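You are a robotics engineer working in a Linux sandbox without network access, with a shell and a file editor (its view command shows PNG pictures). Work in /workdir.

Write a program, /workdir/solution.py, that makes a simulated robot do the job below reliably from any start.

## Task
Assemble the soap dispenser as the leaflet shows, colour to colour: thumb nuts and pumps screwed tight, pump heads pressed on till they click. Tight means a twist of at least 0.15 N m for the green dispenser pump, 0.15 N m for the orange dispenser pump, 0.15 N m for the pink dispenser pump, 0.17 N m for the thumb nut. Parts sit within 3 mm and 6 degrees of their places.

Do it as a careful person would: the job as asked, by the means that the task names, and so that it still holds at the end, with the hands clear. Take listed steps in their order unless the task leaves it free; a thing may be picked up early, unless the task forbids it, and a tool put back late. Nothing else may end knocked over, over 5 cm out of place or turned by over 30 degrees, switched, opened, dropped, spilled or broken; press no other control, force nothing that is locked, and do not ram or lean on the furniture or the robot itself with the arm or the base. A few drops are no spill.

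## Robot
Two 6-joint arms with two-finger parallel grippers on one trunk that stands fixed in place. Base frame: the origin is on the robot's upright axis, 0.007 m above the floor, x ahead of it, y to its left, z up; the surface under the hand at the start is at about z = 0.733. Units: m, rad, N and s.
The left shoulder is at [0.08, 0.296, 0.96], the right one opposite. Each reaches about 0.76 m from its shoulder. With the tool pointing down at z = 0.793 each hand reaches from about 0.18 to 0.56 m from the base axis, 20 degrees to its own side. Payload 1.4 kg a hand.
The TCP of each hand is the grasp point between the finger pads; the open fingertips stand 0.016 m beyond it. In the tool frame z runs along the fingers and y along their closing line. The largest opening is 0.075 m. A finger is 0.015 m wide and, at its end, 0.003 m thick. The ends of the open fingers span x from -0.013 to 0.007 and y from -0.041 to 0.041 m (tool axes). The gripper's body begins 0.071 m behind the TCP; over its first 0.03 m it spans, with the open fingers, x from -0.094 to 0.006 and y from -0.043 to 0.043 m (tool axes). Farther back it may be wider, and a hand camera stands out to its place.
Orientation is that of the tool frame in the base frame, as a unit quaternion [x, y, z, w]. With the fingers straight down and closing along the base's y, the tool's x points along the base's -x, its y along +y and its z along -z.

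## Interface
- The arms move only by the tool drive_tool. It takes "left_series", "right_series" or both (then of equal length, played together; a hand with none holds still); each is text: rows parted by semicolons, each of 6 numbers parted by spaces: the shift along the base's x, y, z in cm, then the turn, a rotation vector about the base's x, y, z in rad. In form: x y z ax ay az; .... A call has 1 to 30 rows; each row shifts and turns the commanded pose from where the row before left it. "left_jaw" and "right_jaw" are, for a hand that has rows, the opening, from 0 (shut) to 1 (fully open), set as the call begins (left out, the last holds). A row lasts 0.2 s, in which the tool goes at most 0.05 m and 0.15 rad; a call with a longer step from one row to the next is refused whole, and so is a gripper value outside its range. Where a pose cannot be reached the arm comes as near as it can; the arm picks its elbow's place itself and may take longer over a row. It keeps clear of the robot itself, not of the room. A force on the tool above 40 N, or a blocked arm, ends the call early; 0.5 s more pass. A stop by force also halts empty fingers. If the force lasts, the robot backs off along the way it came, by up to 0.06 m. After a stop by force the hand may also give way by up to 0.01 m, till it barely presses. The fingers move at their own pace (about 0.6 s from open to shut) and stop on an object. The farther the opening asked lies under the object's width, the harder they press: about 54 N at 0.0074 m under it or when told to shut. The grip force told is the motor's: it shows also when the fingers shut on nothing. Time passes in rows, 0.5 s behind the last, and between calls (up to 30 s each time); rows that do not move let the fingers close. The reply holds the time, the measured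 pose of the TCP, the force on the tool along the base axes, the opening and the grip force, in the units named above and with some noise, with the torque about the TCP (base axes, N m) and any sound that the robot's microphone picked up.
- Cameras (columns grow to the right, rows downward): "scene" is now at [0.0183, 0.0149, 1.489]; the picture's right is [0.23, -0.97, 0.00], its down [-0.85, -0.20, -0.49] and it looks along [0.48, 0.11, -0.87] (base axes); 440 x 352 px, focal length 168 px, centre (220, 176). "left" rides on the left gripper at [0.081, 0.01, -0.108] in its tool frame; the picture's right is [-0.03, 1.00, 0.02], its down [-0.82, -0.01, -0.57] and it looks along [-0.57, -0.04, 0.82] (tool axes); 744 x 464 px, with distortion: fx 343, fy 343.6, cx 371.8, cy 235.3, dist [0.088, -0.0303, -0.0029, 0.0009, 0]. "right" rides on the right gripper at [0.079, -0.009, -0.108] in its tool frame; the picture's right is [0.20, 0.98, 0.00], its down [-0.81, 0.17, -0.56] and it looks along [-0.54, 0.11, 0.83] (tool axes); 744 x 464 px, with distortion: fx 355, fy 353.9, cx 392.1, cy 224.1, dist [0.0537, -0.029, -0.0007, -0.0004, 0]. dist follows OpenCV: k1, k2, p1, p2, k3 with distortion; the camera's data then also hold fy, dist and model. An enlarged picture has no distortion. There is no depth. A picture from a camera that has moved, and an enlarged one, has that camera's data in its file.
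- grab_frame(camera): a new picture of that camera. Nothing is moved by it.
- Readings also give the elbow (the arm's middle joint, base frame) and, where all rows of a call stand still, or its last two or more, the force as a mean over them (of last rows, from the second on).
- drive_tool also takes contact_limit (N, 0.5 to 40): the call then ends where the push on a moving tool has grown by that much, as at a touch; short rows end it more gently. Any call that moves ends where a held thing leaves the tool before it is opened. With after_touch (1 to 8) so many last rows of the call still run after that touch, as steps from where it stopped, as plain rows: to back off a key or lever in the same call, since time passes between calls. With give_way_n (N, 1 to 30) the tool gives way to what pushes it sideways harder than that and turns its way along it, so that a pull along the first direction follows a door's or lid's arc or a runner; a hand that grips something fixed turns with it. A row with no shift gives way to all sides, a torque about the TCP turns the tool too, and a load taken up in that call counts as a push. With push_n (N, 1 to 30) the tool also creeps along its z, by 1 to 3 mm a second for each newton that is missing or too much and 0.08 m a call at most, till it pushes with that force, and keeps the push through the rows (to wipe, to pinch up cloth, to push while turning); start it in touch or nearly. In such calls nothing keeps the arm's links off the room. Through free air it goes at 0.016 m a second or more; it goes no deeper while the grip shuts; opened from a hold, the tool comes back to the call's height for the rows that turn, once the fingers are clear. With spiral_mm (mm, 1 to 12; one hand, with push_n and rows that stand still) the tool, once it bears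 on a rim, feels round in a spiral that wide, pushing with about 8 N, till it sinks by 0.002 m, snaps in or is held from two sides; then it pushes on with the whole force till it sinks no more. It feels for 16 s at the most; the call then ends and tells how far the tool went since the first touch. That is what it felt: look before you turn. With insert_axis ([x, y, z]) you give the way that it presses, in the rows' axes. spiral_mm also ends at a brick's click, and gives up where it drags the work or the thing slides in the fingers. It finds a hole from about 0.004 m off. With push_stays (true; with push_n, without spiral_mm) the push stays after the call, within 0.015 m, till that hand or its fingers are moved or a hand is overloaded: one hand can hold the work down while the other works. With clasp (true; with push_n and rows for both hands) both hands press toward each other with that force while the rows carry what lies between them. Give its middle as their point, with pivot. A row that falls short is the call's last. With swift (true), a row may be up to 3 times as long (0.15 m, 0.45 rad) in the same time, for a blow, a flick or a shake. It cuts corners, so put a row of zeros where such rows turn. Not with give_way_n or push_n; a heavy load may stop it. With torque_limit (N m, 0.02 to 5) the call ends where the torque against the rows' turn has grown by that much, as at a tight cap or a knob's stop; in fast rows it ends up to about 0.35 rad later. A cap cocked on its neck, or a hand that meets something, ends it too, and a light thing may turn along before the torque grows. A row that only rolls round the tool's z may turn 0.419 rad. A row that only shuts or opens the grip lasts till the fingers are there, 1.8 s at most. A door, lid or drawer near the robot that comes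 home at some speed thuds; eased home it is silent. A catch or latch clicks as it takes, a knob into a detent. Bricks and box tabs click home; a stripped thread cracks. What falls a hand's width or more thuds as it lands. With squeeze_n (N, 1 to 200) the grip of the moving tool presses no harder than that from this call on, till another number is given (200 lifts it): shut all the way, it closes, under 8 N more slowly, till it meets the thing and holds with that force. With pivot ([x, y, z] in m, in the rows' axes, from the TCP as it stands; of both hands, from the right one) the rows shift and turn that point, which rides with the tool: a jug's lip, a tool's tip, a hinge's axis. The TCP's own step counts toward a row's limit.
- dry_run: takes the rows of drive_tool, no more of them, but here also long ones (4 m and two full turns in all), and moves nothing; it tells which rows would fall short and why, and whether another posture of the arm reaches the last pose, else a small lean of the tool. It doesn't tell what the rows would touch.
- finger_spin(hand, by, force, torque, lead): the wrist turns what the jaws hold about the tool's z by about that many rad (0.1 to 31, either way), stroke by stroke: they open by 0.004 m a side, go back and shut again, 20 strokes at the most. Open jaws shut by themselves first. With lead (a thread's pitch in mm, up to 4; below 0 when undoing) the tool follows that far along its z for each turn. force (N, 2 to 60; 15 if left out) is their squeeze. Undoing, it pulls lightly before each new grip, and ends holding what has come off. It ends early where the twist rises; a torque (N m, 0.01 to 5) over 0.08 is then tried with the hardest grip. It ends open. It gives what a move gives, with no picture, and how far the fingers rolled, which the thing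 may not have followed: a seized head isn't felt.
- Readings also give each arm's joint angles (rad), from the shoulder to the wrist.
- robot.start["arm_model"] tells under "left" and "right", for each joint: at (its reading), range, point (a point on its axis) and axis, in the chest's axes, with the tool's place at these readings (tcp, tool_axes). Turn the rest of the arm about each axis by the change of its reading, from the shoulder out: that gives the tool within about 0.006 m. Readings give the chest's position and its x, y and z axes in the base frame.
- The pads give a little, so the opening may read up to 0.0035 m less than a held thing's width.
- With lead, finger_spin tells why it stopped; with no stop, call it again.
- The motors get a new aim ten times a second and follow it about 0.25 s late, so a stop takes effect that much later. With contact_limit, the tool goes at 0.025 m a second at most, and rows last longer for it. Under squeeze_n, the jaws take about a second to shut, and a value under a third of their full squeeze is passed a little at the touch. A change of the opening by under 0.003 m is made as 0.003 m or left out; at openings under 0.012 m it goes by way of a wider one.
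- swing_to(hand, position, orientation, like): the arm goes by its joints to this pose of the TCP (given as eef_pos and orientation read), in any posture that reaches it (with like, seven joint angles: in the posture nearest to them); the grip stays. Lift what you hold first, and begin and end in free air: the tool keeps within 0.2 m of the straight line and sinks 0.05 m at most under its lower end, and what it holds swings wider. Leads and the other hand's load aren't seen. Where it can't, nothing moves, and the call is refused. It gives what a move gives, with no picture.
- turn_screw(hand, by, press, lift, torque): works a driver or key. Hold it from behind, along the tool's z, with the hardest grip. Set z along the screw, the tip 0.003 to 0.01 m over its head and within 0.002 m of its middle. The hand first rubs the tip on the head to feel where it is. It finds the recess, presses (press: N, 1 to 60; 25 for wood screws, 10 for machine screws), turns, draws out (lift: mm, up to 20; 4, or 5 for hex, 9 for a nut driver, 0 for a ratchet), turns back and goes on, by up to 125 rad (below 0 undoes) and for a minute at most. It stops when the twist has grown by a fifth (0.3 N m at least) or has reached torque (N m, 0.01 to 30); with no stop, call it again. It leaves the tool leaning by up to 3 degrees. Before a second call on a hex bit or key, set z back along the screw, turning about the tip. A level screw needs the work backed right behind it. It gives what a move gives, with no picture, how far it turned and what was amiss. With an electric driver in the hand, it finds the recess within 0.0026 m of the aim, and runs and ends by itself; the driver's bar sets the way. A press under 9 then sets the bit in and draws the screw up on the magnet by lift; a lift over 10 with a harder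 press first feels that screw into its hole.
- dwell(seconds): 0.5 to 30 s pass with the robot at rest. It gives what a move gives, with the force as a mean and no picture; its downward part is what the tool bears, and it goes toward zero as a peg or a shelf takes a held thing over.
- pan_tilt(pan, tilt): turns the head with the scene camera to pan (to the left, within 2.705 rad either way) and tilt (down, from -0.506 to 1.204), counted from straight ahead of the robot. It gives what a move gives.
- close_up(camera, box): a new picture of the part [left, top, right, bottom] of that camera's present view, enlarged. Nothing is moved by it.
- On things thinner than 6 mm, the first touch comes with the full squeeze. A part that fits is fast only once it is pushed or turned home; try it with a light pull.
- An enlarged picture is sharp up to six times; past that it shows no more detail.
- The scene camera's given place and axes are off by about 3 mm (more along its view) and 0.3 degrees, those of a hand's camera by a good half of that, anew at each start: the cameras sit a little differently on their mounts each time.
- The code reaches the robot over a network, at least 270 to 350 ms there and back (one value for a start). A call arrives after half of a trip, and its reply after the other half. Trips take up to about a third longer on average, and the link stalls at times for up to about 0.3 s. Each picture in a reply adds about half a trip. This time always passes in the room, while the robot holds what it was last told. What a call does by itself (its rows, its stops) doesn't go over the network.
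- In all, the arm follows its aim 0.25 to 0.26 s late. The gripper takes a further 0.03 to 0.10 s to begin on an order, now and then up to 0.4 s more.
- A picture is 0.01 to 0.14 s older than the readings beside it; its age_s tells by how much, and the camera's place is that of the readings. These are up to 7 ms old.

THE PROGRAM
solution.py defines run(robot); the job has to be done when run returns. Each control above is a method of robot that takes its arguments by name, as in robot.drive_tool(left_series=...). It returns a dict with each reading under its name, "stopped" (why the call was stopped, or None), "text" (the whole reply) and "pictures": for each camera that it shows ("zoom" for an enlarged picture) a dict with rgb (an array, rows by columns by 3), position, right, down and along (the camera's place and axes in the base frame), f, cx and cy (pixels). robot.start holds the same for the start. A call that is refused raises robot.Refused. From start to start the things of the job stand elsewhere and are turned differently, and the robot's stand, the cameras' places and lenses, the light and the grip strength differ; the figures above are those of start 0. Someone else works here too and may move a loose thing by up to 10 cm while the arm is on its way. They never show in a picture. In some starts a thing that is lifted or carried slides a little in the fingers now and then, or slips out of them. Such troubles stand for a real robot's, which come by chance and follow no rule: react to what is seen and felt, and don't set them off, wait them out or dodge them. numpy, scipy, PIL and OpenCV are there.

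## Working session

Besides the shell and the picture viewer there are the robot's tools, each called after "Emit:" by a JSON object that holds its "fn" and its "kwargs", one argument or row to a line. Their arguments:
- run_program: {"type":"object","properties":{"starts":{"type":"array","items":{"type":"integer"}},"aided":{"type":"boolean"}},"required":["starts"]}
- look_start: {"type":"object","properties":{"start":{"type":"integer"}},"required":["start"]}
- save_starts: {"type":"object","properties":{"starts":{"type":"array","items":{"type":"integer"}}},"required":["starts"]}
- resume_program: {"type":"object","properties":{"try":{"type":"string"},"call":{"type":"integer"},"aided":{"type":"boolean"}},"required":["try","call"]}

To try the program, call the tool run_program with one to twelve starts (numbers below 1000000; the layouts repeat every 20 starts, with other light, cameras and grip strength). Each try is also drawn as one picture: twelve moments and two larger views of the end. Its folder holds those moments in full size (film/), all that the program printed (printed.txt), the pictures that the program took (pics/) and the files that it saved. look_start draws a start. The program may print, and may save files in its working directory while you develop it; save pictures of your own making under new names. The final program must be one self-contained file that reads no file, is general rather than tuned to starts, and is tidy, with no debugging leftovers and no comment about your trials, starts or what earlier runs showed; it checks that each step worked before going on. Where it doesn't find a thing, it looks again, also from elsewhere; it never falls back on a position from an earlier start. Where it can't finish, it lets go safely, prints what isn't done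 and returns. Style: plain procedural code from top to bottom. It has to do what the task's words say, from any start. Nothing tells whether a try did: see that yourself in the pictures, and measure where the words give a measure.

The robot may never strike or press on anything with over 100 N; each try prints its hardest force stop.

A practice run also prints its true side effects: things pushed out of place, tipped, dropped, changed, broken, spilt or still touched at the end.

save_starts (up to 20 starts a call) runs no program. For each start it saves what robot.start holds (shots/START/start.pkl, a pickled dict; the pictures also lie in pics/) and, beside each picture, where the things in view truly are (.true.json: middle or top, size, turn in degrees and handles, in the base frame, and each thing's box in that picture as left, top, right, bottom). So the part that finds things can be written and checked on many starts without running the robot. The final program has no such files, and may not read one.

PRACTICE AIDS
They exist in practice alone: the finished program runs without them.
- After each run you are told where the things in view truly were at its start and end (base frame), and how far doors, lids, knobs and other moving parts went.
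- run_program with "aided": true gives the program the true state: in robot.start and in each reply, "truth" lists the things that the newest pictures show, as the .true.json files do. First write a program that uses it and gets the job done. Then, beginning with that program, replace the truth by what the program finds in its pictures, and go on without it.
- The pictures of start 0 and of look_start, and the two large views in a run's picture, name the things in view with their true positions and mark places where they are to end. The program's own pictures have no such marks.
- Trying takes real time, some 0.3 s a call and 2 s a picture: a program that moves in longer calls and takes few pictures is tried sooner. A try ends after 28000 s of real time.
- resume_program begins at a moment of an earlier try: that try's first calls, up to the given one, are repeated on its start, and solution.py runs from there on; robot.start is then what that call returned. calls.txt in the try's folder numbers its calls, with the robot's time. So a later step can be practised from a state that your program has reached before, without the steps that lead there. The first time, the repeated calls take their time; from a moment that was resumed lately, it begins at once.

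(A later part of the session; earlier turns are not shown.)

```bash
cd /workdir; wc -l src/*.py exp/dev1.py; cat tools/tr.sh; ls runs | tail -12
```

```text
   140 src/a_kin.py
   132 src/b_model.py
   250 src/c_vis.py
   498 src/d_arm.py
   258 src/e_plan.py
   447 src/f_find.py
   153 src/g_hand.py
   272 src/h_job.py
    70 exp/dev1.py
  2220 total
#!/bin/bash
# tr.sh run from to pattern
awk -v a=$2 -v b=$3 '$1>=a && $1<=b' /workdir/runs/$1/trace.txt | grep -E "^[0-9]+ [0-9/]+ ($4)" | sed -E 's/ n=[0-9]+//; s/ c=0.00//; s/\[ /[/g; s/ \]/]/g; s/-0\. /0 /g; s/([0-9])\. /\1 /g; s/ yaw / y/g; s/ tilt / t/g; s/^([0-9]+) [0-9/]+/\1/' | cut -c1-${5:-170}
017_start39
018_start0
018_start11
018_start12
019_start101
019_start102
019_start105
019_start109
019_start111
019_start112
019_start114
019_start118
```

```bash
cd /workdir; cat src/h_job.py
```

```text
# ---------------------------------------------------------------- fitting parts

STEPS = ("bottle", "bar", "nut", "pump", "head")
RISES = {"bottle": 0.034, "bar": 0.032, "nut": 0.022, "pump": 0.066, "head": 0.024}
PITCHES = {"nut": 0.001, "pump": 0.003}
TIGHT = 0.17


def counterpart(part):
    below = {"pump": "bottle", "head": "pump"}.get(part["kind"])
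    return next((p for p in parts_of(below) if p["paint"] == part["paint"]), None)


def centred(part, seat):
    """The seat moved over the part's counterpart, which has some play in its pocket."""
    below = counterpart(part)
    return seat if below is None else shifted(seat, (below["T"] - seat)[:3, 3] * [1, 1, 0])


def seat_under(part):
    """The seat on which the part rests upright, turned as the part is if its shape allows that; or None."""
    for seat in seats_of(part):
        off = (part["T"] - seat)[:3, 3]
        if np.hypot(*off[:2]) < 0.0035 and -0.003 < off[2] < kit(DROPS[part["kind"]][1] + 2.5) and part["T"][2, 2] > 0.99:
            return seat @ spin(np.pi * (part["T"][0, 0] < 0 and part["kind"] != "head"))
    return None


def confirm_seated(robot, hand, part, seat):
    """Look at a part that has been left on its seat and return its height over it."""
    confirm(robot, hand, part, without_spin(part, spread([0.0007, 0.0007, 0.002], [0.5, 0.5, 2])))
    part["fitted"] = seat_under(part) is not None
    require(part["fitted"], "it doesn't sit on its seat")
    return part["T"][2, 3] - seat[2, 3]


def lower_onto(robot, hand, seat, rim, rest, points, attempts):
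    """Lower the held part toward its seat till it has passed the rim, trying round about where it catches.

    rim and rest are heights over the seat; points, in the part's frame, have to meet their counterparts."""
    part, inside = ARM[hand]["held"], max(rest, rim - 0.01)
    below = counterpart(part)
    for attempt in attempts:
        aside = 0.0009 * np.sqrt(attempt) * np.array([np.cos(2.4 * attempt), np.sin(2.4 * attempt), 0])
        slide(robot, hand, holding_at(hand, shifted(centred(part, seat), (rim + 0.007) * UP)), 0.004)
        views = check_in_hand(robot, hand)
        if below is not None:
            before = below["T"]
            fit = align(views, bodies(), [index_of(below)], [below], middle_of(below), spread(0.0006, 0)[:, :2])
            trace("below", below, fit, gap(before, below["T"]))
        P = centred(part, seat)
        above = shifted(P, aside + (rim + 0.005) * UP)
        settle(robot, hand, holding_at(hand, above), points=apply(above, points), upright=0.2)
        for extra in (0.002, 0.005):
            T = holding_at(hand, shifted(P, aside + (inside - extra) * UP))
            if extra < 0.004:
                slide(robot, hand, T, 0.003)
            else:
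                shake(robot, hand, T)
            show(hand, part, P, "lower %d" % attempt)
            if rim - inside < 0.008:
                check_in_hand(robot, hand)
            off = apply(part["T"], points) - apply(P, points)
            if off[:, 2].max() < (rim + inside) / 2 and np.linalg.norm(off[:, :2], axis=1).max() < 0.002 + (rim - inside) / 4:
                return True
    return False


def press_home(robot, hand):
    """Press the held head down harder and harder; True once it clicks."""
    q, clicked = joints(hand), False
    for force in range(6, 40, 4):
        push(robot, hand, q + strain(hand, q, -force * UP), 2)
        show(hand, ARM[hand]["held"], counterpart(ARM[hand]["held"])["T"], "press %d" % force)
        clicked = "snap" in ARM[hand]["said"] or "click" in ARM[hand]["said"]
        if clicked or np.linalg.norm(ARM[hand]["wrench"][:3]) > 33:
            break
    push(robot, hand, q, 5)
    return clicked


def put_on_seat(robot, hand, seat):
    part = ARM[hand]["held"]
    kind, (rim, rest) = part["kind"], kit(DROPS[part["kind"]])
    require(carry_over(robot, hand, seat, RISES[kind]), "it has slid too far in the fingers")
    if kind == "pump":
        require(lower_onto(robot, hand, seat, kit(52), kit(20), kit([[0, 0, -43]]), range(8)), "its tube misses the neck")
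    points = kit([[-POST_X, 0, 0], [POST_X, 0, 0]]) if kind == "bar" else np.zeros((1, 3))
    if kind == "head":
        for attempt in range(9):
            if (lower_onto(robot, hand, seat, rim, rest, points, [attempt]) or attempt % 2) and press_home(robot, hand):
                break
        else:
            raise RuntimeError("it doesn't click")
        rest = 0
    else:
        require(lower_onto(robot, hand, seat, rim, rest, points, range(10)), "it doesn't go onto its seat")
    if kind in ("bottle", "bar"):
        for _ in range(3):
            slide(robot, hand, holding_at(hand, shifted(seat, -0.003 * UP)), 0.004)
            show(hand, part, seat, "down")
            if apply(part["T"], points)[:, 2].max() < seat[2, 3] + 0.002:
                break
            shake(robot, hand, holding_at(hand, shifted(seat, -0.003 * UP)))
    part["T"] = part["last"] = shifted(centred(part, seat), rest * UP)
    let_go(robot, hand)
    confirm_seated(robot, hand, part, seat)


def turn_by_strokes(robot, part, angle, whim):
    """Turn a part on its thread, clockwise for a negative angle. Returns its height, and whether it came up tight.

    Once a quick, light stroke meets resistance, two slow ones with the full grip have to be stopped as well."""
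    seat = centred(part, seat_under(part))
    strokes = plan_strokes(part, seat, 0.012, whim)
    require(strokes is not None, "no hand can turn it")
    hand, G, width, sweep = strokes
    way, top = np.sign(angle), kit(DROPS[part["kind"]][1])
    G = spin(-sweep * (way > 0)) @ G
    require(park(robot, other_hand(hand)), "the other arm can't make way")
    set_jaw(robot, hand, width + JAW_ROOM)
    go_to(robot, hand, hovering(pose(part["T"][:3, 3]) @ G))
    height, axis = confirm_seated(robot, hand, part, seat), pose(seat[:3, 3])
    turned, stops, twist = 0, 0, 2 * TIGHT
    T = shifted(axis, np.clip(height, 0, top) * UP) @ G
    slide(robot, hand, T @ pose([0, 0, -0.022]))
    slide(robot, hand, T, 0.005)
    for _ in range(int(abs(angle) / sweep) + 12):
        require(settle(robot, hand, T, 0.0012 if stops else 0.0022, upright=1) < 0.005, "the hand doesn't get round it")
        grip(robot, hand, part, width, 200 if stops or way > 0 else 32)
        start = tool(hand)
        if stops:
            swing(robot, hand, start, axis, -min(sweep, 0.6), step=0.04, torque_limit=twist)
        else:
            swing(robot, hand, start, axis, way * sweep, -2 * way, torque_limit=0.2 if way < 0 else 1.0)
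        stopped, done = way < 0 and "torque" in ARM[hand]["stop"], (way * gap(start, tool(hand))[5] + 0.5) % (2 * np.pi) - 0.5
        twist = max(twist - 0.04 * (stops and not stopped), 1.3 * TIGHT)
        turned, stops = turned + done, stopped * (stops + 1)
        height = np.clip(height + way * PITCHES[part["kind"]] * done / (2 * np.pi), 0, top)
        trace("stroke", stops, np.degrees(done), np.degrees(turned), fg(gap(T, start)), fg(gap(swung(T, axis, way * done), tool(hand))), ROB.get("Mz"), truth_of(part))
        if stops == 3 or turned > abs(angle):
            break
        T = shifted(axis, height * UP) @ G
        set_jaw(robot, hand, width + JAW_ROOM)
        swing(robot, hand, swung(T, axis, way * done), axis, -way * done)
    part["T"] = shifted(seat, height * UP)
    let_go(robot, hand)
    return confirm_seated(robot, hand, part, seat), stops == 3


def screw_tight(robot, part, whim):
    thread = 2 * np.pi * kit(DROPS[part["kind"]][1]) / PITCHES[part["kind"]]
    height, tight = turn_by_strokes(robot, part, -1.2 * thread - 8, whim)
    if tight and height > 0.0028:
        turn_by_strokes(robot, part, thread - 2 * np.pi * height / PITCHES[part["kind"]] + 5, whim)
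        part["fitted"] = False
        raise RuntimeError("it jammed above its seat")
    require(tight, "it doesn't come up tight")


def move_on(robot, part, whim, direct=True):
    """Pick a part up and put it on its seat, or down on the way there for another grasp."""
    hand, G, width, place, is_seat = choose_move(part, RISES[part["kind"]], whim, direct)
    trace("do", part["name"], hand, is_seat, "lean", np.degrees(np.arctan2(-G[2, 0], -G[2, 2])), mine(dict(part, T=place)))
    tilting = rights_itself(part)
    pick_up(robot, hand, part, G, width)
    if is_seat:
        put_on_seat(robot, hand, place)
    else:
        put_down(robot, hand, place, tilting)


def is_home(part):
    """Whether a part rests where it belongs; a head has to be down on its pump as well."""
    seat = seat_under(part)
    if seat is None or part["kind"] in PITCHES:
        return seat is not None
    off = gap(seat, part["T"])
    return off[2] < 0.003 and (abs(off[5]) < 0.09 or part["kind"] == "head")


def fit_part(robot, part, whim):
    for _ in range(6):
        if not part["fitted"]:
            require(locate(robot, part), "it isn't to be found")
            part["fitted"] = is_home(part)
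        if not part["fitted"]:
            move_on(robot, part, whim)
    part["fitted"] = part["fitted"] and is_home(part)
    require(part["fitted"], "it hasn't reached its seat")
    if part["kind"] in PITCHES:
        screw_tight(robot, part, whim)
    seat = seat_under(part)
    part.update(T=pose([*part["T"][:2, 3], seat[2, 3]]) @ spin(rotvec(part["T"][:3, :3])[2]), done=True, landmark=True)


def fetch_early(robot, part, whim):
    """Bring a small part out to the front if the growing assembly would shut it in."""
    for looked in (False, True):
        if part["T"] is None or looked:
            require(locate(robot, part), "it isn't to be found")
        earlier = [dict(p, T=seat) for p in WORLD["parts"] if STEPS.index(p["kind"]) < STEPS.index(part["kind"])
                   for seat in seats_of(p)]
        loose = WORLD["parts"]
        now = taking_costs(part).min()
        WORLD["parts"] = earlier + [part]
        later = taking_costs(part).min()
        WORLD["parts"] = loose
        trace("early", part["name"], now, later)
        if later < now + 3:
            return
    move_on(robot, part, whim, direct=False)


# ---------------------------------------------------------------- the job

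def stand_back(robot):
    """Put back what the hands hold and take the arms out of the way."""
    for hand, arm in ARM.items():
        for attempt in range(3):
            try:
                if arm["held"] is not None and attempt < 2:
                    slide(robot, hand, shifted(tool(hand), RISES[arm["held"]["kind"]] * UP))
                    put_down(robot, hand, arm["held"]["origin"])
                elif arm["jaw"] < 0.001 or clearance(hand, joints(hand)[None], obstacles())[0] < 0.012:
                    let_go(robot, hand)
                if park(robot, hand):
                    break
                slide(robot, hand, shifted(tool(hand), 0.03 * UP))
            except (RuntimeError, robot.Refused) as trouble:
                print("Standing back:", trouble)
                trace("TROUBLE standing back", trouble)


def work_through(robot, parts, action, patience):
    """Do an action to each of the parts, the hindmost first, and come back to those that give trouble."""
    troubles = {id(part): 0 for part in parts}
    while parts and min(troubles[id(p)] for p in parts) < patience:
        part = min(parts, key=lambda p: (troubles[id(p)] // 2, 1 if p["T"] is None else -p["T"][1, 3]))
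        try:
            action(robot, part, 0.4 * max(troubles[id(part)] - 1, 0))
            parts = [p for p in parts if p is not part]
            save_state(action.__name__[:3] + "_" + part["name"].replace(" ", "_") + str(len(parts)))
        except (RuntimeError, robot.Refused) as trouble:
            print("Trouble with the %s: %s" % (part["name"], trouble))
            trace("TROUBLE", part["name"], trouble)
            troubles[id(part)] += 1
            stand_back(robot)
            survey(robot)
    return not parts


def run(robot):
    robot = Spy(robot); tie_truth(robot)
    wake(robot)
    try:
        get_bearings(robot)
        for hand in reversed(HANDS):
            park(robot, other_hand(hand))
            require(calibrate(robot, hand), "the %s hand can't make out the board" % hand)
        save_state("cal")
        work_through(robot, parts_of("nut") + parts_of("head"), fetch_early, 3)
        for kind in STEPS:
            require(work_through(robot, parts_of(kind), fit_part, 9), "not every %s could be fitted" % kind)
    except (RuntimeError, robot.Refused) as trouble:
        print("Stopped:", trouble)
    stand_back(robot)
    undone = [p["name"] for p in WORLD["parts"] if not p["done"]] if WORLD["parts"] else ["everything"]
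    print("Not done: " + ", ".join(undone) if undone else "The dispenser is assembled.")
    save_state("end")
```

```bash
cd /workdir; cat src/g_hand.py; cat exp/dev1.py
```

```text
# ---------------------------------------------------------------- handling parts

def hand_views(robot, hand, part):
    """A whole picture, which also tells where the hand is, and an enlarged one of a small part."""
    views = [locate_hand(robot, hand, part)]
    uv = project(views[0], apply(part["T"], part["outline"]))[0]
    zoom = min(np.min(ARM[hand]["frame"] / (np.ptp(uv, axis=0) + 100)), 3.5)
    if zoom > 1.5:
        views.append(hand_picture(robot, hand, apply(part["T"], part["outline"].mean(0)), zoom))
    return views


def confirm(robot, hand, part, root):
    """Refine the pose of a part in front of the hand; it is an error if the part's place shows and is empty."""
    before, views = part["T"], hand_views(robot, hand, part)
    fit = align(views[-1:], bodies(), [index_of(part)], [part], middle_of(part), root)
    weigh_pixels(views[0], part)
    covered = coverage(views[0], part)
    trace("seen", part, dict(fit, covered=covered), gap(before, part["T"]))
    keep("confirm " + part["name"], *views)
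    if fit["count"] < 25:
        part["T"] = before
    elif fit["found"] + 0.3 * min(covered, 0.6) < (0.33 if part["paint"] == CHROME else 0.45) or fit["far"] > 5:
        part.update(T=before, sure=False, landmark=False, fitted=False)
        raise RuntimeError("it isn't where it was expected")
    part["last"] = part["T"]


def check_in_hand(robot, hand):
    """Measure how the held part lies between the pads, where it may have slid or swung."""
    part = ARM[hand]["held"]
    views = hand_views(robot, hand, part)
    before, fits = part["T"], []
    for shift, turn, handicap in ((0.001, 2.5, 0), (0.005, 10, 0.03)):
        part["T"] = before
        root = np.kron(np.eye(2), tool(hand)[:3, :3]) @ spread([shift, 0.0005, shift], [0.7, turn, 0.7])
        root = without_spin(part, np.c_[root, np.r_[0, 0, 0, before[:3, 2] * np.radians(turn) * (part["kind"] != "bar")]])
        fit = align(views[-1:], bodies(), [index_of(part)], [part], tool(hand)[:3, 3], root)
        fits.append((fit["score"] - handicap, fit["found"], part["T"]))
        trace("held", part, fit, gap(part["in_hand"], inv(tool(hand)) @ part["T"]))
    _, found, part["T"] = max(fits, key=lambda fit: fit[0])
    keep("held " + part["name"], *views)
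    require(found > 0.25, "it can't be made out in the hand")
    part["in_hand"] = inv(tool(hand)) @ part["T"]
    return views


def go_to(robot, hand, T):
    q, room = solve(hand, T)
    require(room > -0.06 and travel(robot, hand, q), "there is no way for the %s hand" % hand)


def grip(robot, hand, part, width, force=200):
    set_jaw(robot, hand, 0, squeeze_n=force)
    trace("grip", ARM[hand]["opening"] * 1000, width * 1000)
    if ARM[hand]["opening"] < width / 3:
        part.update(fitted=False, sure=False, ruled_out=[middle_of(part)], T=None)
    require(-0.0045 < ARM[hand]["opening"] - width < 0.0025, "the fingers didn't close on it as they should")


def between_pads(H, G):
    """A part's pose H in the tool frame after the closing pads have centred it and set it straight."""
    H = shifted(H, [0, -apply(H, G[:3, 3])[1], 0])
    return pose(R=rot(np.cross(H[:3, 2], unit(H[:3, 2] * [1, 0, 1])))) @ H


def pick_up(robot, hand, part, G, width):
    require(park(robot, other_hand(hand)), "the other arm can't make way")
    set_jaw(robot, hand, width + 0.03)
    go_to(robot, hand, hovering(part["T"] @ G))
    for back, doubt in ((0.022, 0.002), (0, 0.001)):
        confirm(robot, hand, part, resting_doubt(part, doubt, 1200 * doubt))
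        slide(robot, hand, part["T"] @ G @ pose([0, 0, -back]), 0.005, width + JAW_ROOM)
    part.update(sure=False, landmark=False, fitted=False, origin=part["T"])
    require(settle(robot, hand, part["T"] @ G, 0.0012, upright=1) < 0.0035, "the hand doesn't get round it")
    grip(robot, hand, part, width)
    part["in_hand"] = between_pads(inv(tool(hand)) @ part["T"], G)
    ARM[hand]["held"] = part
    under_deck = DECK_EDGE + 0.008 - apply(inv(WORLD["base"]) @ part["T"], part["outline"])[:, 0].min()
    if under_deck > 0:
        slide(robot, hand, shifted(tool(hand), 0.005 * UP + under_deck * WORLD["base"][:3, 0]), 0.005)
    slide(robot, hand, shifted(tool(hand), UP * lift_from(part, part["T"])))
    check_in_hand(robot, hand)


def holding_at(hand, P):
    return P @ inv(ARM[hand]["held"]["in_hand"])


def carry_over(robot, hand, P, rise):
    """Take the held part over the place P, if it can still be put there as it now lies in the hand."""
    arm = ARM[hand]
    go_to(robot, hand, holding_at(hand, shifted(P, rise * UP)))
    check_in_hand(robot, hand)
    q, room = solve(hand, holding_at(hand, P))
    clear = distances(obstacles(arm["held"]), *arm_balls(hand, q[None], arm["opening"]))[0]
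    trace("over", room, clear * 1000)
    return room > -0.02 and clear > -0.002


def let_go(robot, hand):
    """Ease off, open the fingers and draw them back."""
    arm = ARM[hand]
    arm["held"] = None
    drive(robot, hand, [joints(hand) + arm["bias"]])
    if arm["jaw"] < 0.001:
        set_jaw(robot, hand, arm["opening"] + JAW_ROOM)
    T = tool(hand)
    slide(robot, hand, T @ pose([0, 0, -0.026]))
    slide(robot, hand, hovering(T), 0.012)


def put_down(robot, hand, P, tilting=False):
    """Set the held part down at a resting pose, or tilted so that it drops into that pose."""
    part = ARM[hand]["held"]
    Q = set_down(part, P, inv(part["in_hand"])[None])[0] @ part["in_hand"] if tilting else P
    carry_over(robot, hand, Q, lift_from(part, P))
    for height in (lift_from(part, P) - 0.007, 0.005)[part["kind"] != "pump":]:
        above = shifted(Q, height * UP)
        slide(robot, hand, holding_at(hand, above), 0.005)
        settle(robot, hand, holding_at(hand, above), 0.0015, apply(above, [0, 0, part["outline"][:, 2].min()]))
    slide(robot, hand, holding_at(hand, shifted(Q, -0.002 * UP)), 0.003)
    show(hand, part, Q, "put")
    part.update(T=P, last=P, sure=False)
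    let_go(robot, hand)


def shake(robot, hand, T):
    """Circle a little round a pose, so that a chamfer can draw the held part in."""
    angles = np.linspace(0, 2.5 * np.pi, 8)
    circle = [shifted(T, r * np.array([np.cos(a), np.sin(a), 0])) for a, r in zip(angles, [0.002] * 7 + [0])]
    drive(robot, hand, led(hand, solve(hand, np.array(circle))[0]))


def push(robot, hand, aim, rows=3):
    """Ramp the aims up to, or down from, a strain against something that holds the hand."""
    drive(robot, hand, np.linspace(ARM[hand]["aim"], aim + ARM[hand]["bias"], rows + 1)[1:])


def swung(T, P, angle):
    """A pose carried round the upright axis of P."""
    return P @ spin(angle) @ inv(P) @ T


def swing(robot, hand, T, P, angle, force=0.0, step=0.25, **options):
    """Carry the tool from pose T round the axis of P, bearing down with a force."""
    turns = np.linspace(0, angle, int(abs(angle) / step) + 2)[1:]
    path, room = solve(hand, np.array([swung(T, P, a) for a in turns]))
    path = path[np.minimum.accumulate(room) > -0.03]
    aims = [aim + strain(hand, q, -force * UP) for aim, q in zip(led(hand, path), path)]
    return len(path) > 0 and drive(robot, hand, aims, swift=True, **options)

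import pickle, time
LOG=[];T0=time.time();TR=open('trace.txt','w') if __name__ not in('dv','__main__x') else None
STD=('clock','left_','right_','chest','head pan','left joints allow','right joints allow')
def fm(a,n=1): return np.array2string(np.round(np.asarray(a,float),n),separator=' ',suppress_small=True,max_line_width=300).replace('  ',' ').replace('  ',' ')
def fg(d): return fm(d[:3]*1000)+fm(np.degrees(d[3:]))
def trace(what,*a):
    if TR is None and what not in ('plan','recognised'): return
    if what=='drive':
        h,r=a;A=ARM[h];LOG.append((h,A['aim'],A['q'],A['wrench'],r['clock']))
        ROB['Mz']='Mz %.2f'%A['wrench'][5]
        x=[l for l in r['text'].split('\n') if not l.startswith(STD)]
        if not x: return
        s='SAID '+' | '.join(x)
    elif what=='locate': s='locate %s n=%d found=%.2f far=%.1f %s'%(a[0],a[1]['count'],a[1]['found'],a[1]['far'],fg(a[2]))
    elif what in('held','seen','below'): s='%s %s n=%d f=%.2f s=%.2f c=%.2f %s at %s %s'%(what,a[0]['name'],a[1]['count'],a[1]['found'],a[1]['score'],a[1].get('covered',0),fg(a[2]),mine(a[0]),truth_of(a[0]))
    elif what=='recognised':
        F=sorted(a[1],key=lambda f:-f[0]);F=F[:1]+[f for f in F[1:] if np.abs(f[2]-F[0][2])[:3,2].max()>.2 or np.linalg.norm((f[2]-F[0][2])[:3,3])>.004][:1]
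        s='recognised %s (%d) '%(a[0]['name'],len(a[1]))+' | '.join('%.2f %.2f %s'%(f[0],f[1],mine(dict(a[0],T=f[2]))) for f in F)+(' '+truth_of(dict(a[0],T=F[0][2])) if F else '')
    elif what=='settle': s='settle %s %d %.2f'%(a[0],a[1],a[2]*1000)
    else: s=what+' '+' '.join(fm(x,2) if isinstance(x,(np.ndarray,float,np.floating)) else str(x) for x in a)
    if TR is None: return print(s)
    TR.write('%d %.0f/%.0f %s\n'%(ROB['n'],ROB['clock'],time.time()-T0,s));TR.flush()
ROB={'n':0,'clock':0,'truth':{}}
class Spy:
    def __init__(s,r): s.r=r;s.start=r.start;s.Refused=r.Refused
    def __getattr__(s,k):
        def f(**kw):
            ROB['n']+=1;r=getattr(s.r,k)(**kw);ROB['clock']=r.get('clock',ROB['clock']);ROB['last']=r if 'left_grip_force' in r else ROB.get('last')
            if r.get('truth'): ROB['truth']=r['truth']+[t for t in ROB['truth'] if t['name'] not in [u['name'] for u in r['truth']] or 'nut' in t['name'] and t not in r['truth']][:24]
            return r
        return f
def mine(p):
    o=p['outline'];c=(o.min(0)+o.max(0))/2+(p['kind']=='nut')*kit([0,0,1.3]);T=p['T']
    return '%s yaw %.0f tilt %.1f'%(fm(apply(T,c)*1e3),np.degrees(np.arctan2(T[1,0],T[0,0])),np.degrees(np.arccos(np.clip(T[2,2],-1,1))))
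def truth_of(part):
    """true middle (world mm), yaw, tilt"""
    L=[t for t in ROB['truth'] if t['name'].split()[-1]==part['kind'] and (part['paint'] not in COLOURS or t['name'].startswith(COLOURS[part['paint']]))]
    if not L: return 'no truth'
    t=min(L,key=lambda t:np.linalg.norm(apply(WORLD['true'],t['centre'])-part['T'][:3,3]))
    return 'TRUE %s yaw %.0f tilt %d'%(fm(apply(WORLD['true'],t['centre'])*1000*WORLD['size']/WORLD.get('truesize',WORLD['size'])),np.degrees(wrap(np.radians(t['yaw'])+np.arctan2(WORLD['true'][1,0],WORLD['true'][0,0]))),t['tilt'])
def world_from_truth(robot):
    L=robot.start['truth'];tr={t['name']:t for t in L}
    b=tr['dispenser board'];hd=tr['dispenser holder']
    M=inv(pose(hd['centre'][:2]+[hd['foot_top_z'][0]],rot(UP*np.radians(b['yaw']))))
    WORLD.update(size=b['size'][0]/.578,base=M,true=M,eye=M@view_of(robot.start['pictures']['scene'])['T'])
    WORLD['board']=dict(T=np.eye(4),shape=board_shape((GREEN,ORANGE,PINK)),landmark=True)
    fit_leaflet(dict(view_of(robot.start['pictures']['scene']),T=WORLD['eye']))
    for t in L:
        kind=t['name'].split()[-1]
        if kind not in('bottle','bar','nut','pump','head'): continue
        T=pose(t['centre'][:2]+[t['foot_top_z'][0]+(kit(43.7) if kind=='pump' else 0)],rot(UP*np.radians(t['yaw'])))
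        if kind=='head': T=T@pose(kit([0,8.5,0]))
        paint={v:k for k,v in COLOURS.items()}.get(t['name'].split()[0],BLACK if kind=='bar' else CHROME)
        WORLD['parts'].append(dict(new_part(kind,paint),T=M@T))
def save_state(tag):
    pickle.dump((WORLD,ARM,CALIBRATION,ROB['n']),open('state_%s.pkl'%tag,'wb'));pickle.dump(LOG,open('log.pkl','wb'));trace('STATE',tag)
def load_state(f):
    W,A,C,n=pickle.load(open(f,'rb'));WORLD.update(W);ARM.update(A);CALIBRATION.update(C);ROB['n']=n
def show(hand,part,P,tag):
    A=ARM[hand];R=WORLD['base'][:3,:3];F=R@A['wrench'][:3];M=R@A['wrench'][3:]+np.cross(tool(hand)[:3,3]-P[:3,3],F)
    trace(tag,fg(gap(P,part['T'])),'F',fm(F),fm(M,2),'dq',fm((A['aim']-A['q']-A['bias'])*1e3,0),'open %.1f'%(A['opening']*1e3),'grip',ROB['last'][hand+'_grip_force'])
def keep(what,*views):
    import copy
    with open('views.pkl','ab') as f: pickle.dump((what,[{k:cv2.imencode('.png' if k=='hidden' else '.jpg',v[k],[cv2.IMWRITE_JPEG_QUALITY,97,cv2.IMWRITE_JPEG_SAMPLING_FACTOR,0x111111]*(k=='rgb'))[1] if k in('rgb','hidden') else v[k] for k in('rgb','f','c','hidden','T')} for v in views],dict({k:v for k,v in WORLD.items() if k!='lens'},n=ROB['n'],truth=ROB['truth'],tools={h:tool(h) for h in HANDS},parts=[dict(p,outline=None) for p in WORLD['parts']])),f)
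def tie_truth(robot):
    tr={t['name']:t for t in robot.start.get('truth',[])}
    if tr:
        b=tr['dispenser board'];hd=tr['dispenser holder'];ROB['truth']=robot.start['truth']
        WORLD.update(true=inv(pose(hd['centre'][:2]+[hd['foot_top_z'][0]],rot(UP*np.radians(b['yaw'])))),truesize=b['size'][0]/.578)
```

```bash
cd /workdir; grep -n "SAID" runs/019_start114/trace.txt | cut -c1-260 | tail -20; ls runs/019_start114
```

```text
1414:1772 2857/4613 SAID stops so far: 1, the hardest at 96 N
1422:1774 2891/4687 SAID stops so far: 1, the hardest at 96 N
1424:1781 2899/4697 SAID stops so far: 1, the hardest at 96 N
1426:1783 2903/4701 SAID stops so far: 1, the hardest at 96 N
1434:1785 2937/4782 SAID stops so far: 1, the hardest at 96 N
1436:1792 2945/4790 SAID stops so far: 1, the hardest at 96 N
1438:1794 2948/4793 SAID stops so far: 1, the hardest at 96 N
1446:1796 2983/4858 SAID stops so far: 1, the hardest at 96 N
1448:1803 2991/4865 SAID stops so far: 1, the hardest at 96 N
1450:1805 2994/4868 SAID stops so far: 1, the hardest at 96 N
1458:1807 3028/4937 SAID stops so far: 1, the hardest at 96 N
1460:1814 3036/4946 SAID stops so far: 1, the hardest at 96 N
1462:1816 3040/4948 SAID stops so far: 1, the hardest at 96 N
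1470:1818 3074/5016 SAID stops so far: 1, the hardest at 96 N
1472:1825 3082/5023 SAID stops so far: 1, the hardest at 96 N
1474:1827 3085/5026 SAID stops so far: 1, the hardest at 96 N
1482:1829 3119/5102 SAID stops so far: 1, the hardest at 96 N
1484:1836 3127/5110 SAID stops so far: 1, the hardest at 96 N
1486:1838 3131/5113 SAID stops so far: 1, the hardest at 96 N
1494:1840 3165/5188 SAID stops so far: 1, the hardest at 96 N
calls.txt
film
film.png
log.pkl
pics
printed.txt
solution.py
state_cal.pkl
state_end.pkl
state_fet_green_head1.pkl
state_fet_nut3.pkl
state_fet_orange_head2.pkl
state_fet_pink_head4.pkl
state_fit_bar0.pkl
state_fit_green_bottle2.pkl
state_fit_green_head1.pkl
state_fit_green_pump1.pkl
state_fit_nut0.pkl
state_fit_nut1.pkl
state_fit_orange_bottle1.pkl
state_fit_orange_pump2.pkl
state_fit_pink_bottle0.pkl
state_fit_pink_head2.pkl
state_fit_pink_pump0.pkl
trace.txt
views.pkl
```

```bash
cd /workdir; sed -i "s/STD=('clock'/STD=('stops so far','clock'/" exp/dev1.py; grep -n "SAID" runs/019_start114/trace.txt | grep -v "SAID stops so far" | cut -c1-260 | tail -12; grep -n "96 N" runs/019_start114/trace.txt | head -1 | cut -c1-300; grep -E "^[0-9]+ [0-9/]+ (do|TROUBLE|STATE)" runs/019_start114/trace.txt | cut -c1-140
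```

```text
935:1173 1924/2922 SAID stopped in row 2 (left hand): the torque grew by the amount asked; the commanded pose is now the measured one
939:1183 1936/2938 SAID stopped in row 2 (left hand): the torque grew by the amount asked; the commanded pose is now the measured one
943:1193 1948/2995 SAID stopped in row 3 (left hand): the torque grew by the amount asked; the commanded pose is now the measured one
997:1274 2082/3201 SAID stopped in row 15 (left hand): the torque grew by the amount asked; the commanded pose is now the measured one
1001:1282 2096/3227 SAID stopped in row 5 (left hand): the torque grew by the amount asked; the commanded pose is now the measured one
1005:1291 2108/3250 SAID stopped in row 4 (left hand): the torque grew by the amount asked; the commanded pose is now the measured one
1145:1459 2379/3691 SAID stopped in row 9 (right hand): the torque grew by the amount asked; the commanded pose is now the measured one
1149:1468 2391/3713 SAID stopped in row 3 (right hand): the torque grew by the amount asked; the commanded pose is now the measured one
1153:1479 2408/3748 SAID stopped in row 11 (right hand): the torque grew by the amount asked; the commanded pose is now the measured one
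1179:1524 2479/3852 SAID left hand out of reach, approached as far as the arm can: row 1 (row 1: joint 4 at its end (1 is at the shoulder); short by 0.0 m and 0.087 rad)
1216:1569 2540/3977 SAID heard: snap
1401:1761 2839/4586 SAID heard: snap | stops so far: 1, the hardest at 96 N
1326:1702 2719/4380 SAID stops so far: 1, the hardest at 96 N | stopped in row 2 (left hand): the force on the tool passed its limit at 96 N (the readings are from after the stop); the commanded pose is now the measured one
30 79/70 STATE cal
30 79/73 STATE fet_pink_head4
101 244/199 TROUBLE nut it isn't to be found
112 266/227 do nut left False lean 80. [ 31.3 -143.2 8.8] yaw -60 tilt 0.0
140 309/274 STATE fet_nut3
145 324/293 do nut right False lean 0. [ -25.6 -143.2 8.8] yaw -90 tilt 0.0
151 335/300 TROUBLE nut it isn't where it was expected
165 363/325 do nut right False lean 0. [-162.1 -131.8 8.8] yaw -120 tilt 0.0
171 373/332 TROUBLE nut it isn't where it was expected
181 382/347 STATE fet_orange_head2
181 382/349 STATE fet_green_head1
185 402/363 do nut right False lean 0. [-162.1 -131.8 8.8] yaw -120 tilt 0.0
191 412/370 TROUBLE nut it isn't where it was expected
204 437/404 do green bottle left False lean 100. [-191.5 -94.4 21.8] yaw 75 tilt 90.0
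232 496/458 do green bottle left True lean 60. [-62.6 0. 50.6] yaw 180 tilt 0.0
251 532/497 down [ 0.5 1.3 -0.3][ 0.2 -0.2 0.2] F [-1. -0.2 3.9] [0. 0.15 0.13] dq [ 0. 20. 11. -12. -9. 3.] open 17.7 grip 54.9
256 537/504 STATE fit_green_bottle2
256 537/505 do orange bottle left True lean -10. [ 0. 0. 50.6] yaw 0 tilt 0.0
283 578/546 down [ 0.8 0.2 -0. ][ 0.1 -0.4 -0. ] F [-1.8 -1.5 2.6] [ 0.02 -0.11 0.03] dq [ -2. 21. 8. -10. 3. 1.] open 17.7 grip 54.6
289 583/555 STATE fit_orange_bottle1
289 583/556 do pink bottle right True lean 30. [62.6 0. 50.6] yaw 180 tilt 0.0
317 634/609 down [-1.5 -1.7 -0.5][-0.2 0.2 0.1] F [-0.2 4.3 3.4] [-0.6 -0.04 -0.06] dq [ -6. -0. 12. -18. -10. -7.] open 17.7 grip 54.5
323 639/619 STATE fit_pink_bottle0
323 639/622 do bar left True lean 10. [ 0. 0. 83.2] yaw 0 tilt 0.0
343 678/662 down [-0.4 -0.2 -0.6][ 0.1 -0.3 0.2] F [-2.3 -1.9 1.8] [0.05 0.04 0.09] dq [-3. 22. 3. -8. 8. -3.] open 31.1 grip 55.1
348 683/669 STATE fit_bar0
353 698/685 do nut left False lean 52.19 [ -37. -109.  8.8] yaw -30 tilt 0.0
387 760/741 do nut left True lean -30. [-113.7 0. 95.8] yaw 15 tilt 0.0
497 970/1102 STATE fit_nut1
501 978/1108 do nut left True lean 60. [113.8 -0. 95.8] yaw -75 tilt 0.0
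716 1332/1772 STATE fit_nut0
716 1332/1773 do pink pump right True lean 50. [62.6 0. 83.2] yaw -75 tilt 0.0
885 1523/2175 TROUBLE pink pump it doesn't go onto its seat
912 1561/2228 do pink pump right True lean 50. [62.6 0. 83.2] yaw -45 tilt 0.0
1070 1748/2667 TROUBLE pink pump it doesn't go onto its seat
1098 1787/2737 do orange pump right True lean 50. [ 0. 0. 83.2] yaw 45 tilt 0.0
1201 1956/3012 STATE fit_orange_pump2
1201 1956/3012 do green pump right True lean 50. [-62.6 0. 83.2] yaw 60 tilt 0.0
1299 2116/3265 STATE fit_green_pump1
1308 2138/3294 do pink pump right False lean -60. [-37. -97.2 14.2] yaw 0 tilt 90.0
1337 2190/3347 do pink pump left True lean 60. [62.6 0. 83.2] yaw 75 tilt 0.0
1487 2415/3764 STATE fit_pink_pump0
1492 2429/3780 do pink head left False lean 0. [ -31.3 -103.4 10. ] yaw -45 tilt 0.0
1533 2492/3878 do pink head left True lean 30. [ 62.6 -8.1 119. ] yaw 0 tilt 0.0
1576 2548/3993 STATE fit_pink_head2
1582 2560/4008 do orange head left False lean 0. [-205.5 8.3 10. ] yaw 15 tilt 0.0
1614 2611/4061 do orange head left True lean -30. [ 0. -8.1 119. ] yaw 0 tilt 0.0
1704 2722/4383 TROUBLE orange head stopped in row 2 (left hand): the force on the tool passed its limit at 96 N (the readings are from after
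1727 2758/4472 TROUBLE orange head no grasp takes it to its seat
1734 2792/4498 do green head left True lean -20. [-62.6 -8.1 119. ] yaw 0 tilt 0.0
1768 2847/4605 STATE fit_green_head1
1773 2857/4664 TROUBLE orange head no grasp takes it to its seat
1784 2903/4763 TROUBLE orange head no grasp takes it to its seat
1795 2948/4840 TROUBLE orange head no grasp takes it to its seat
1806 2994/4915 TROUBLE orange head no grasp takes it to its seat
1817 3040/4997 TROUBLE orange head no grasp takes it to its seat
1828 3085/5082 TROUBLE orange head no grasp takes it to its seat
1839 3131/5169 TROUBLE orange head no grasp takes it to its seat
1846 3165/5192 STATE end
```

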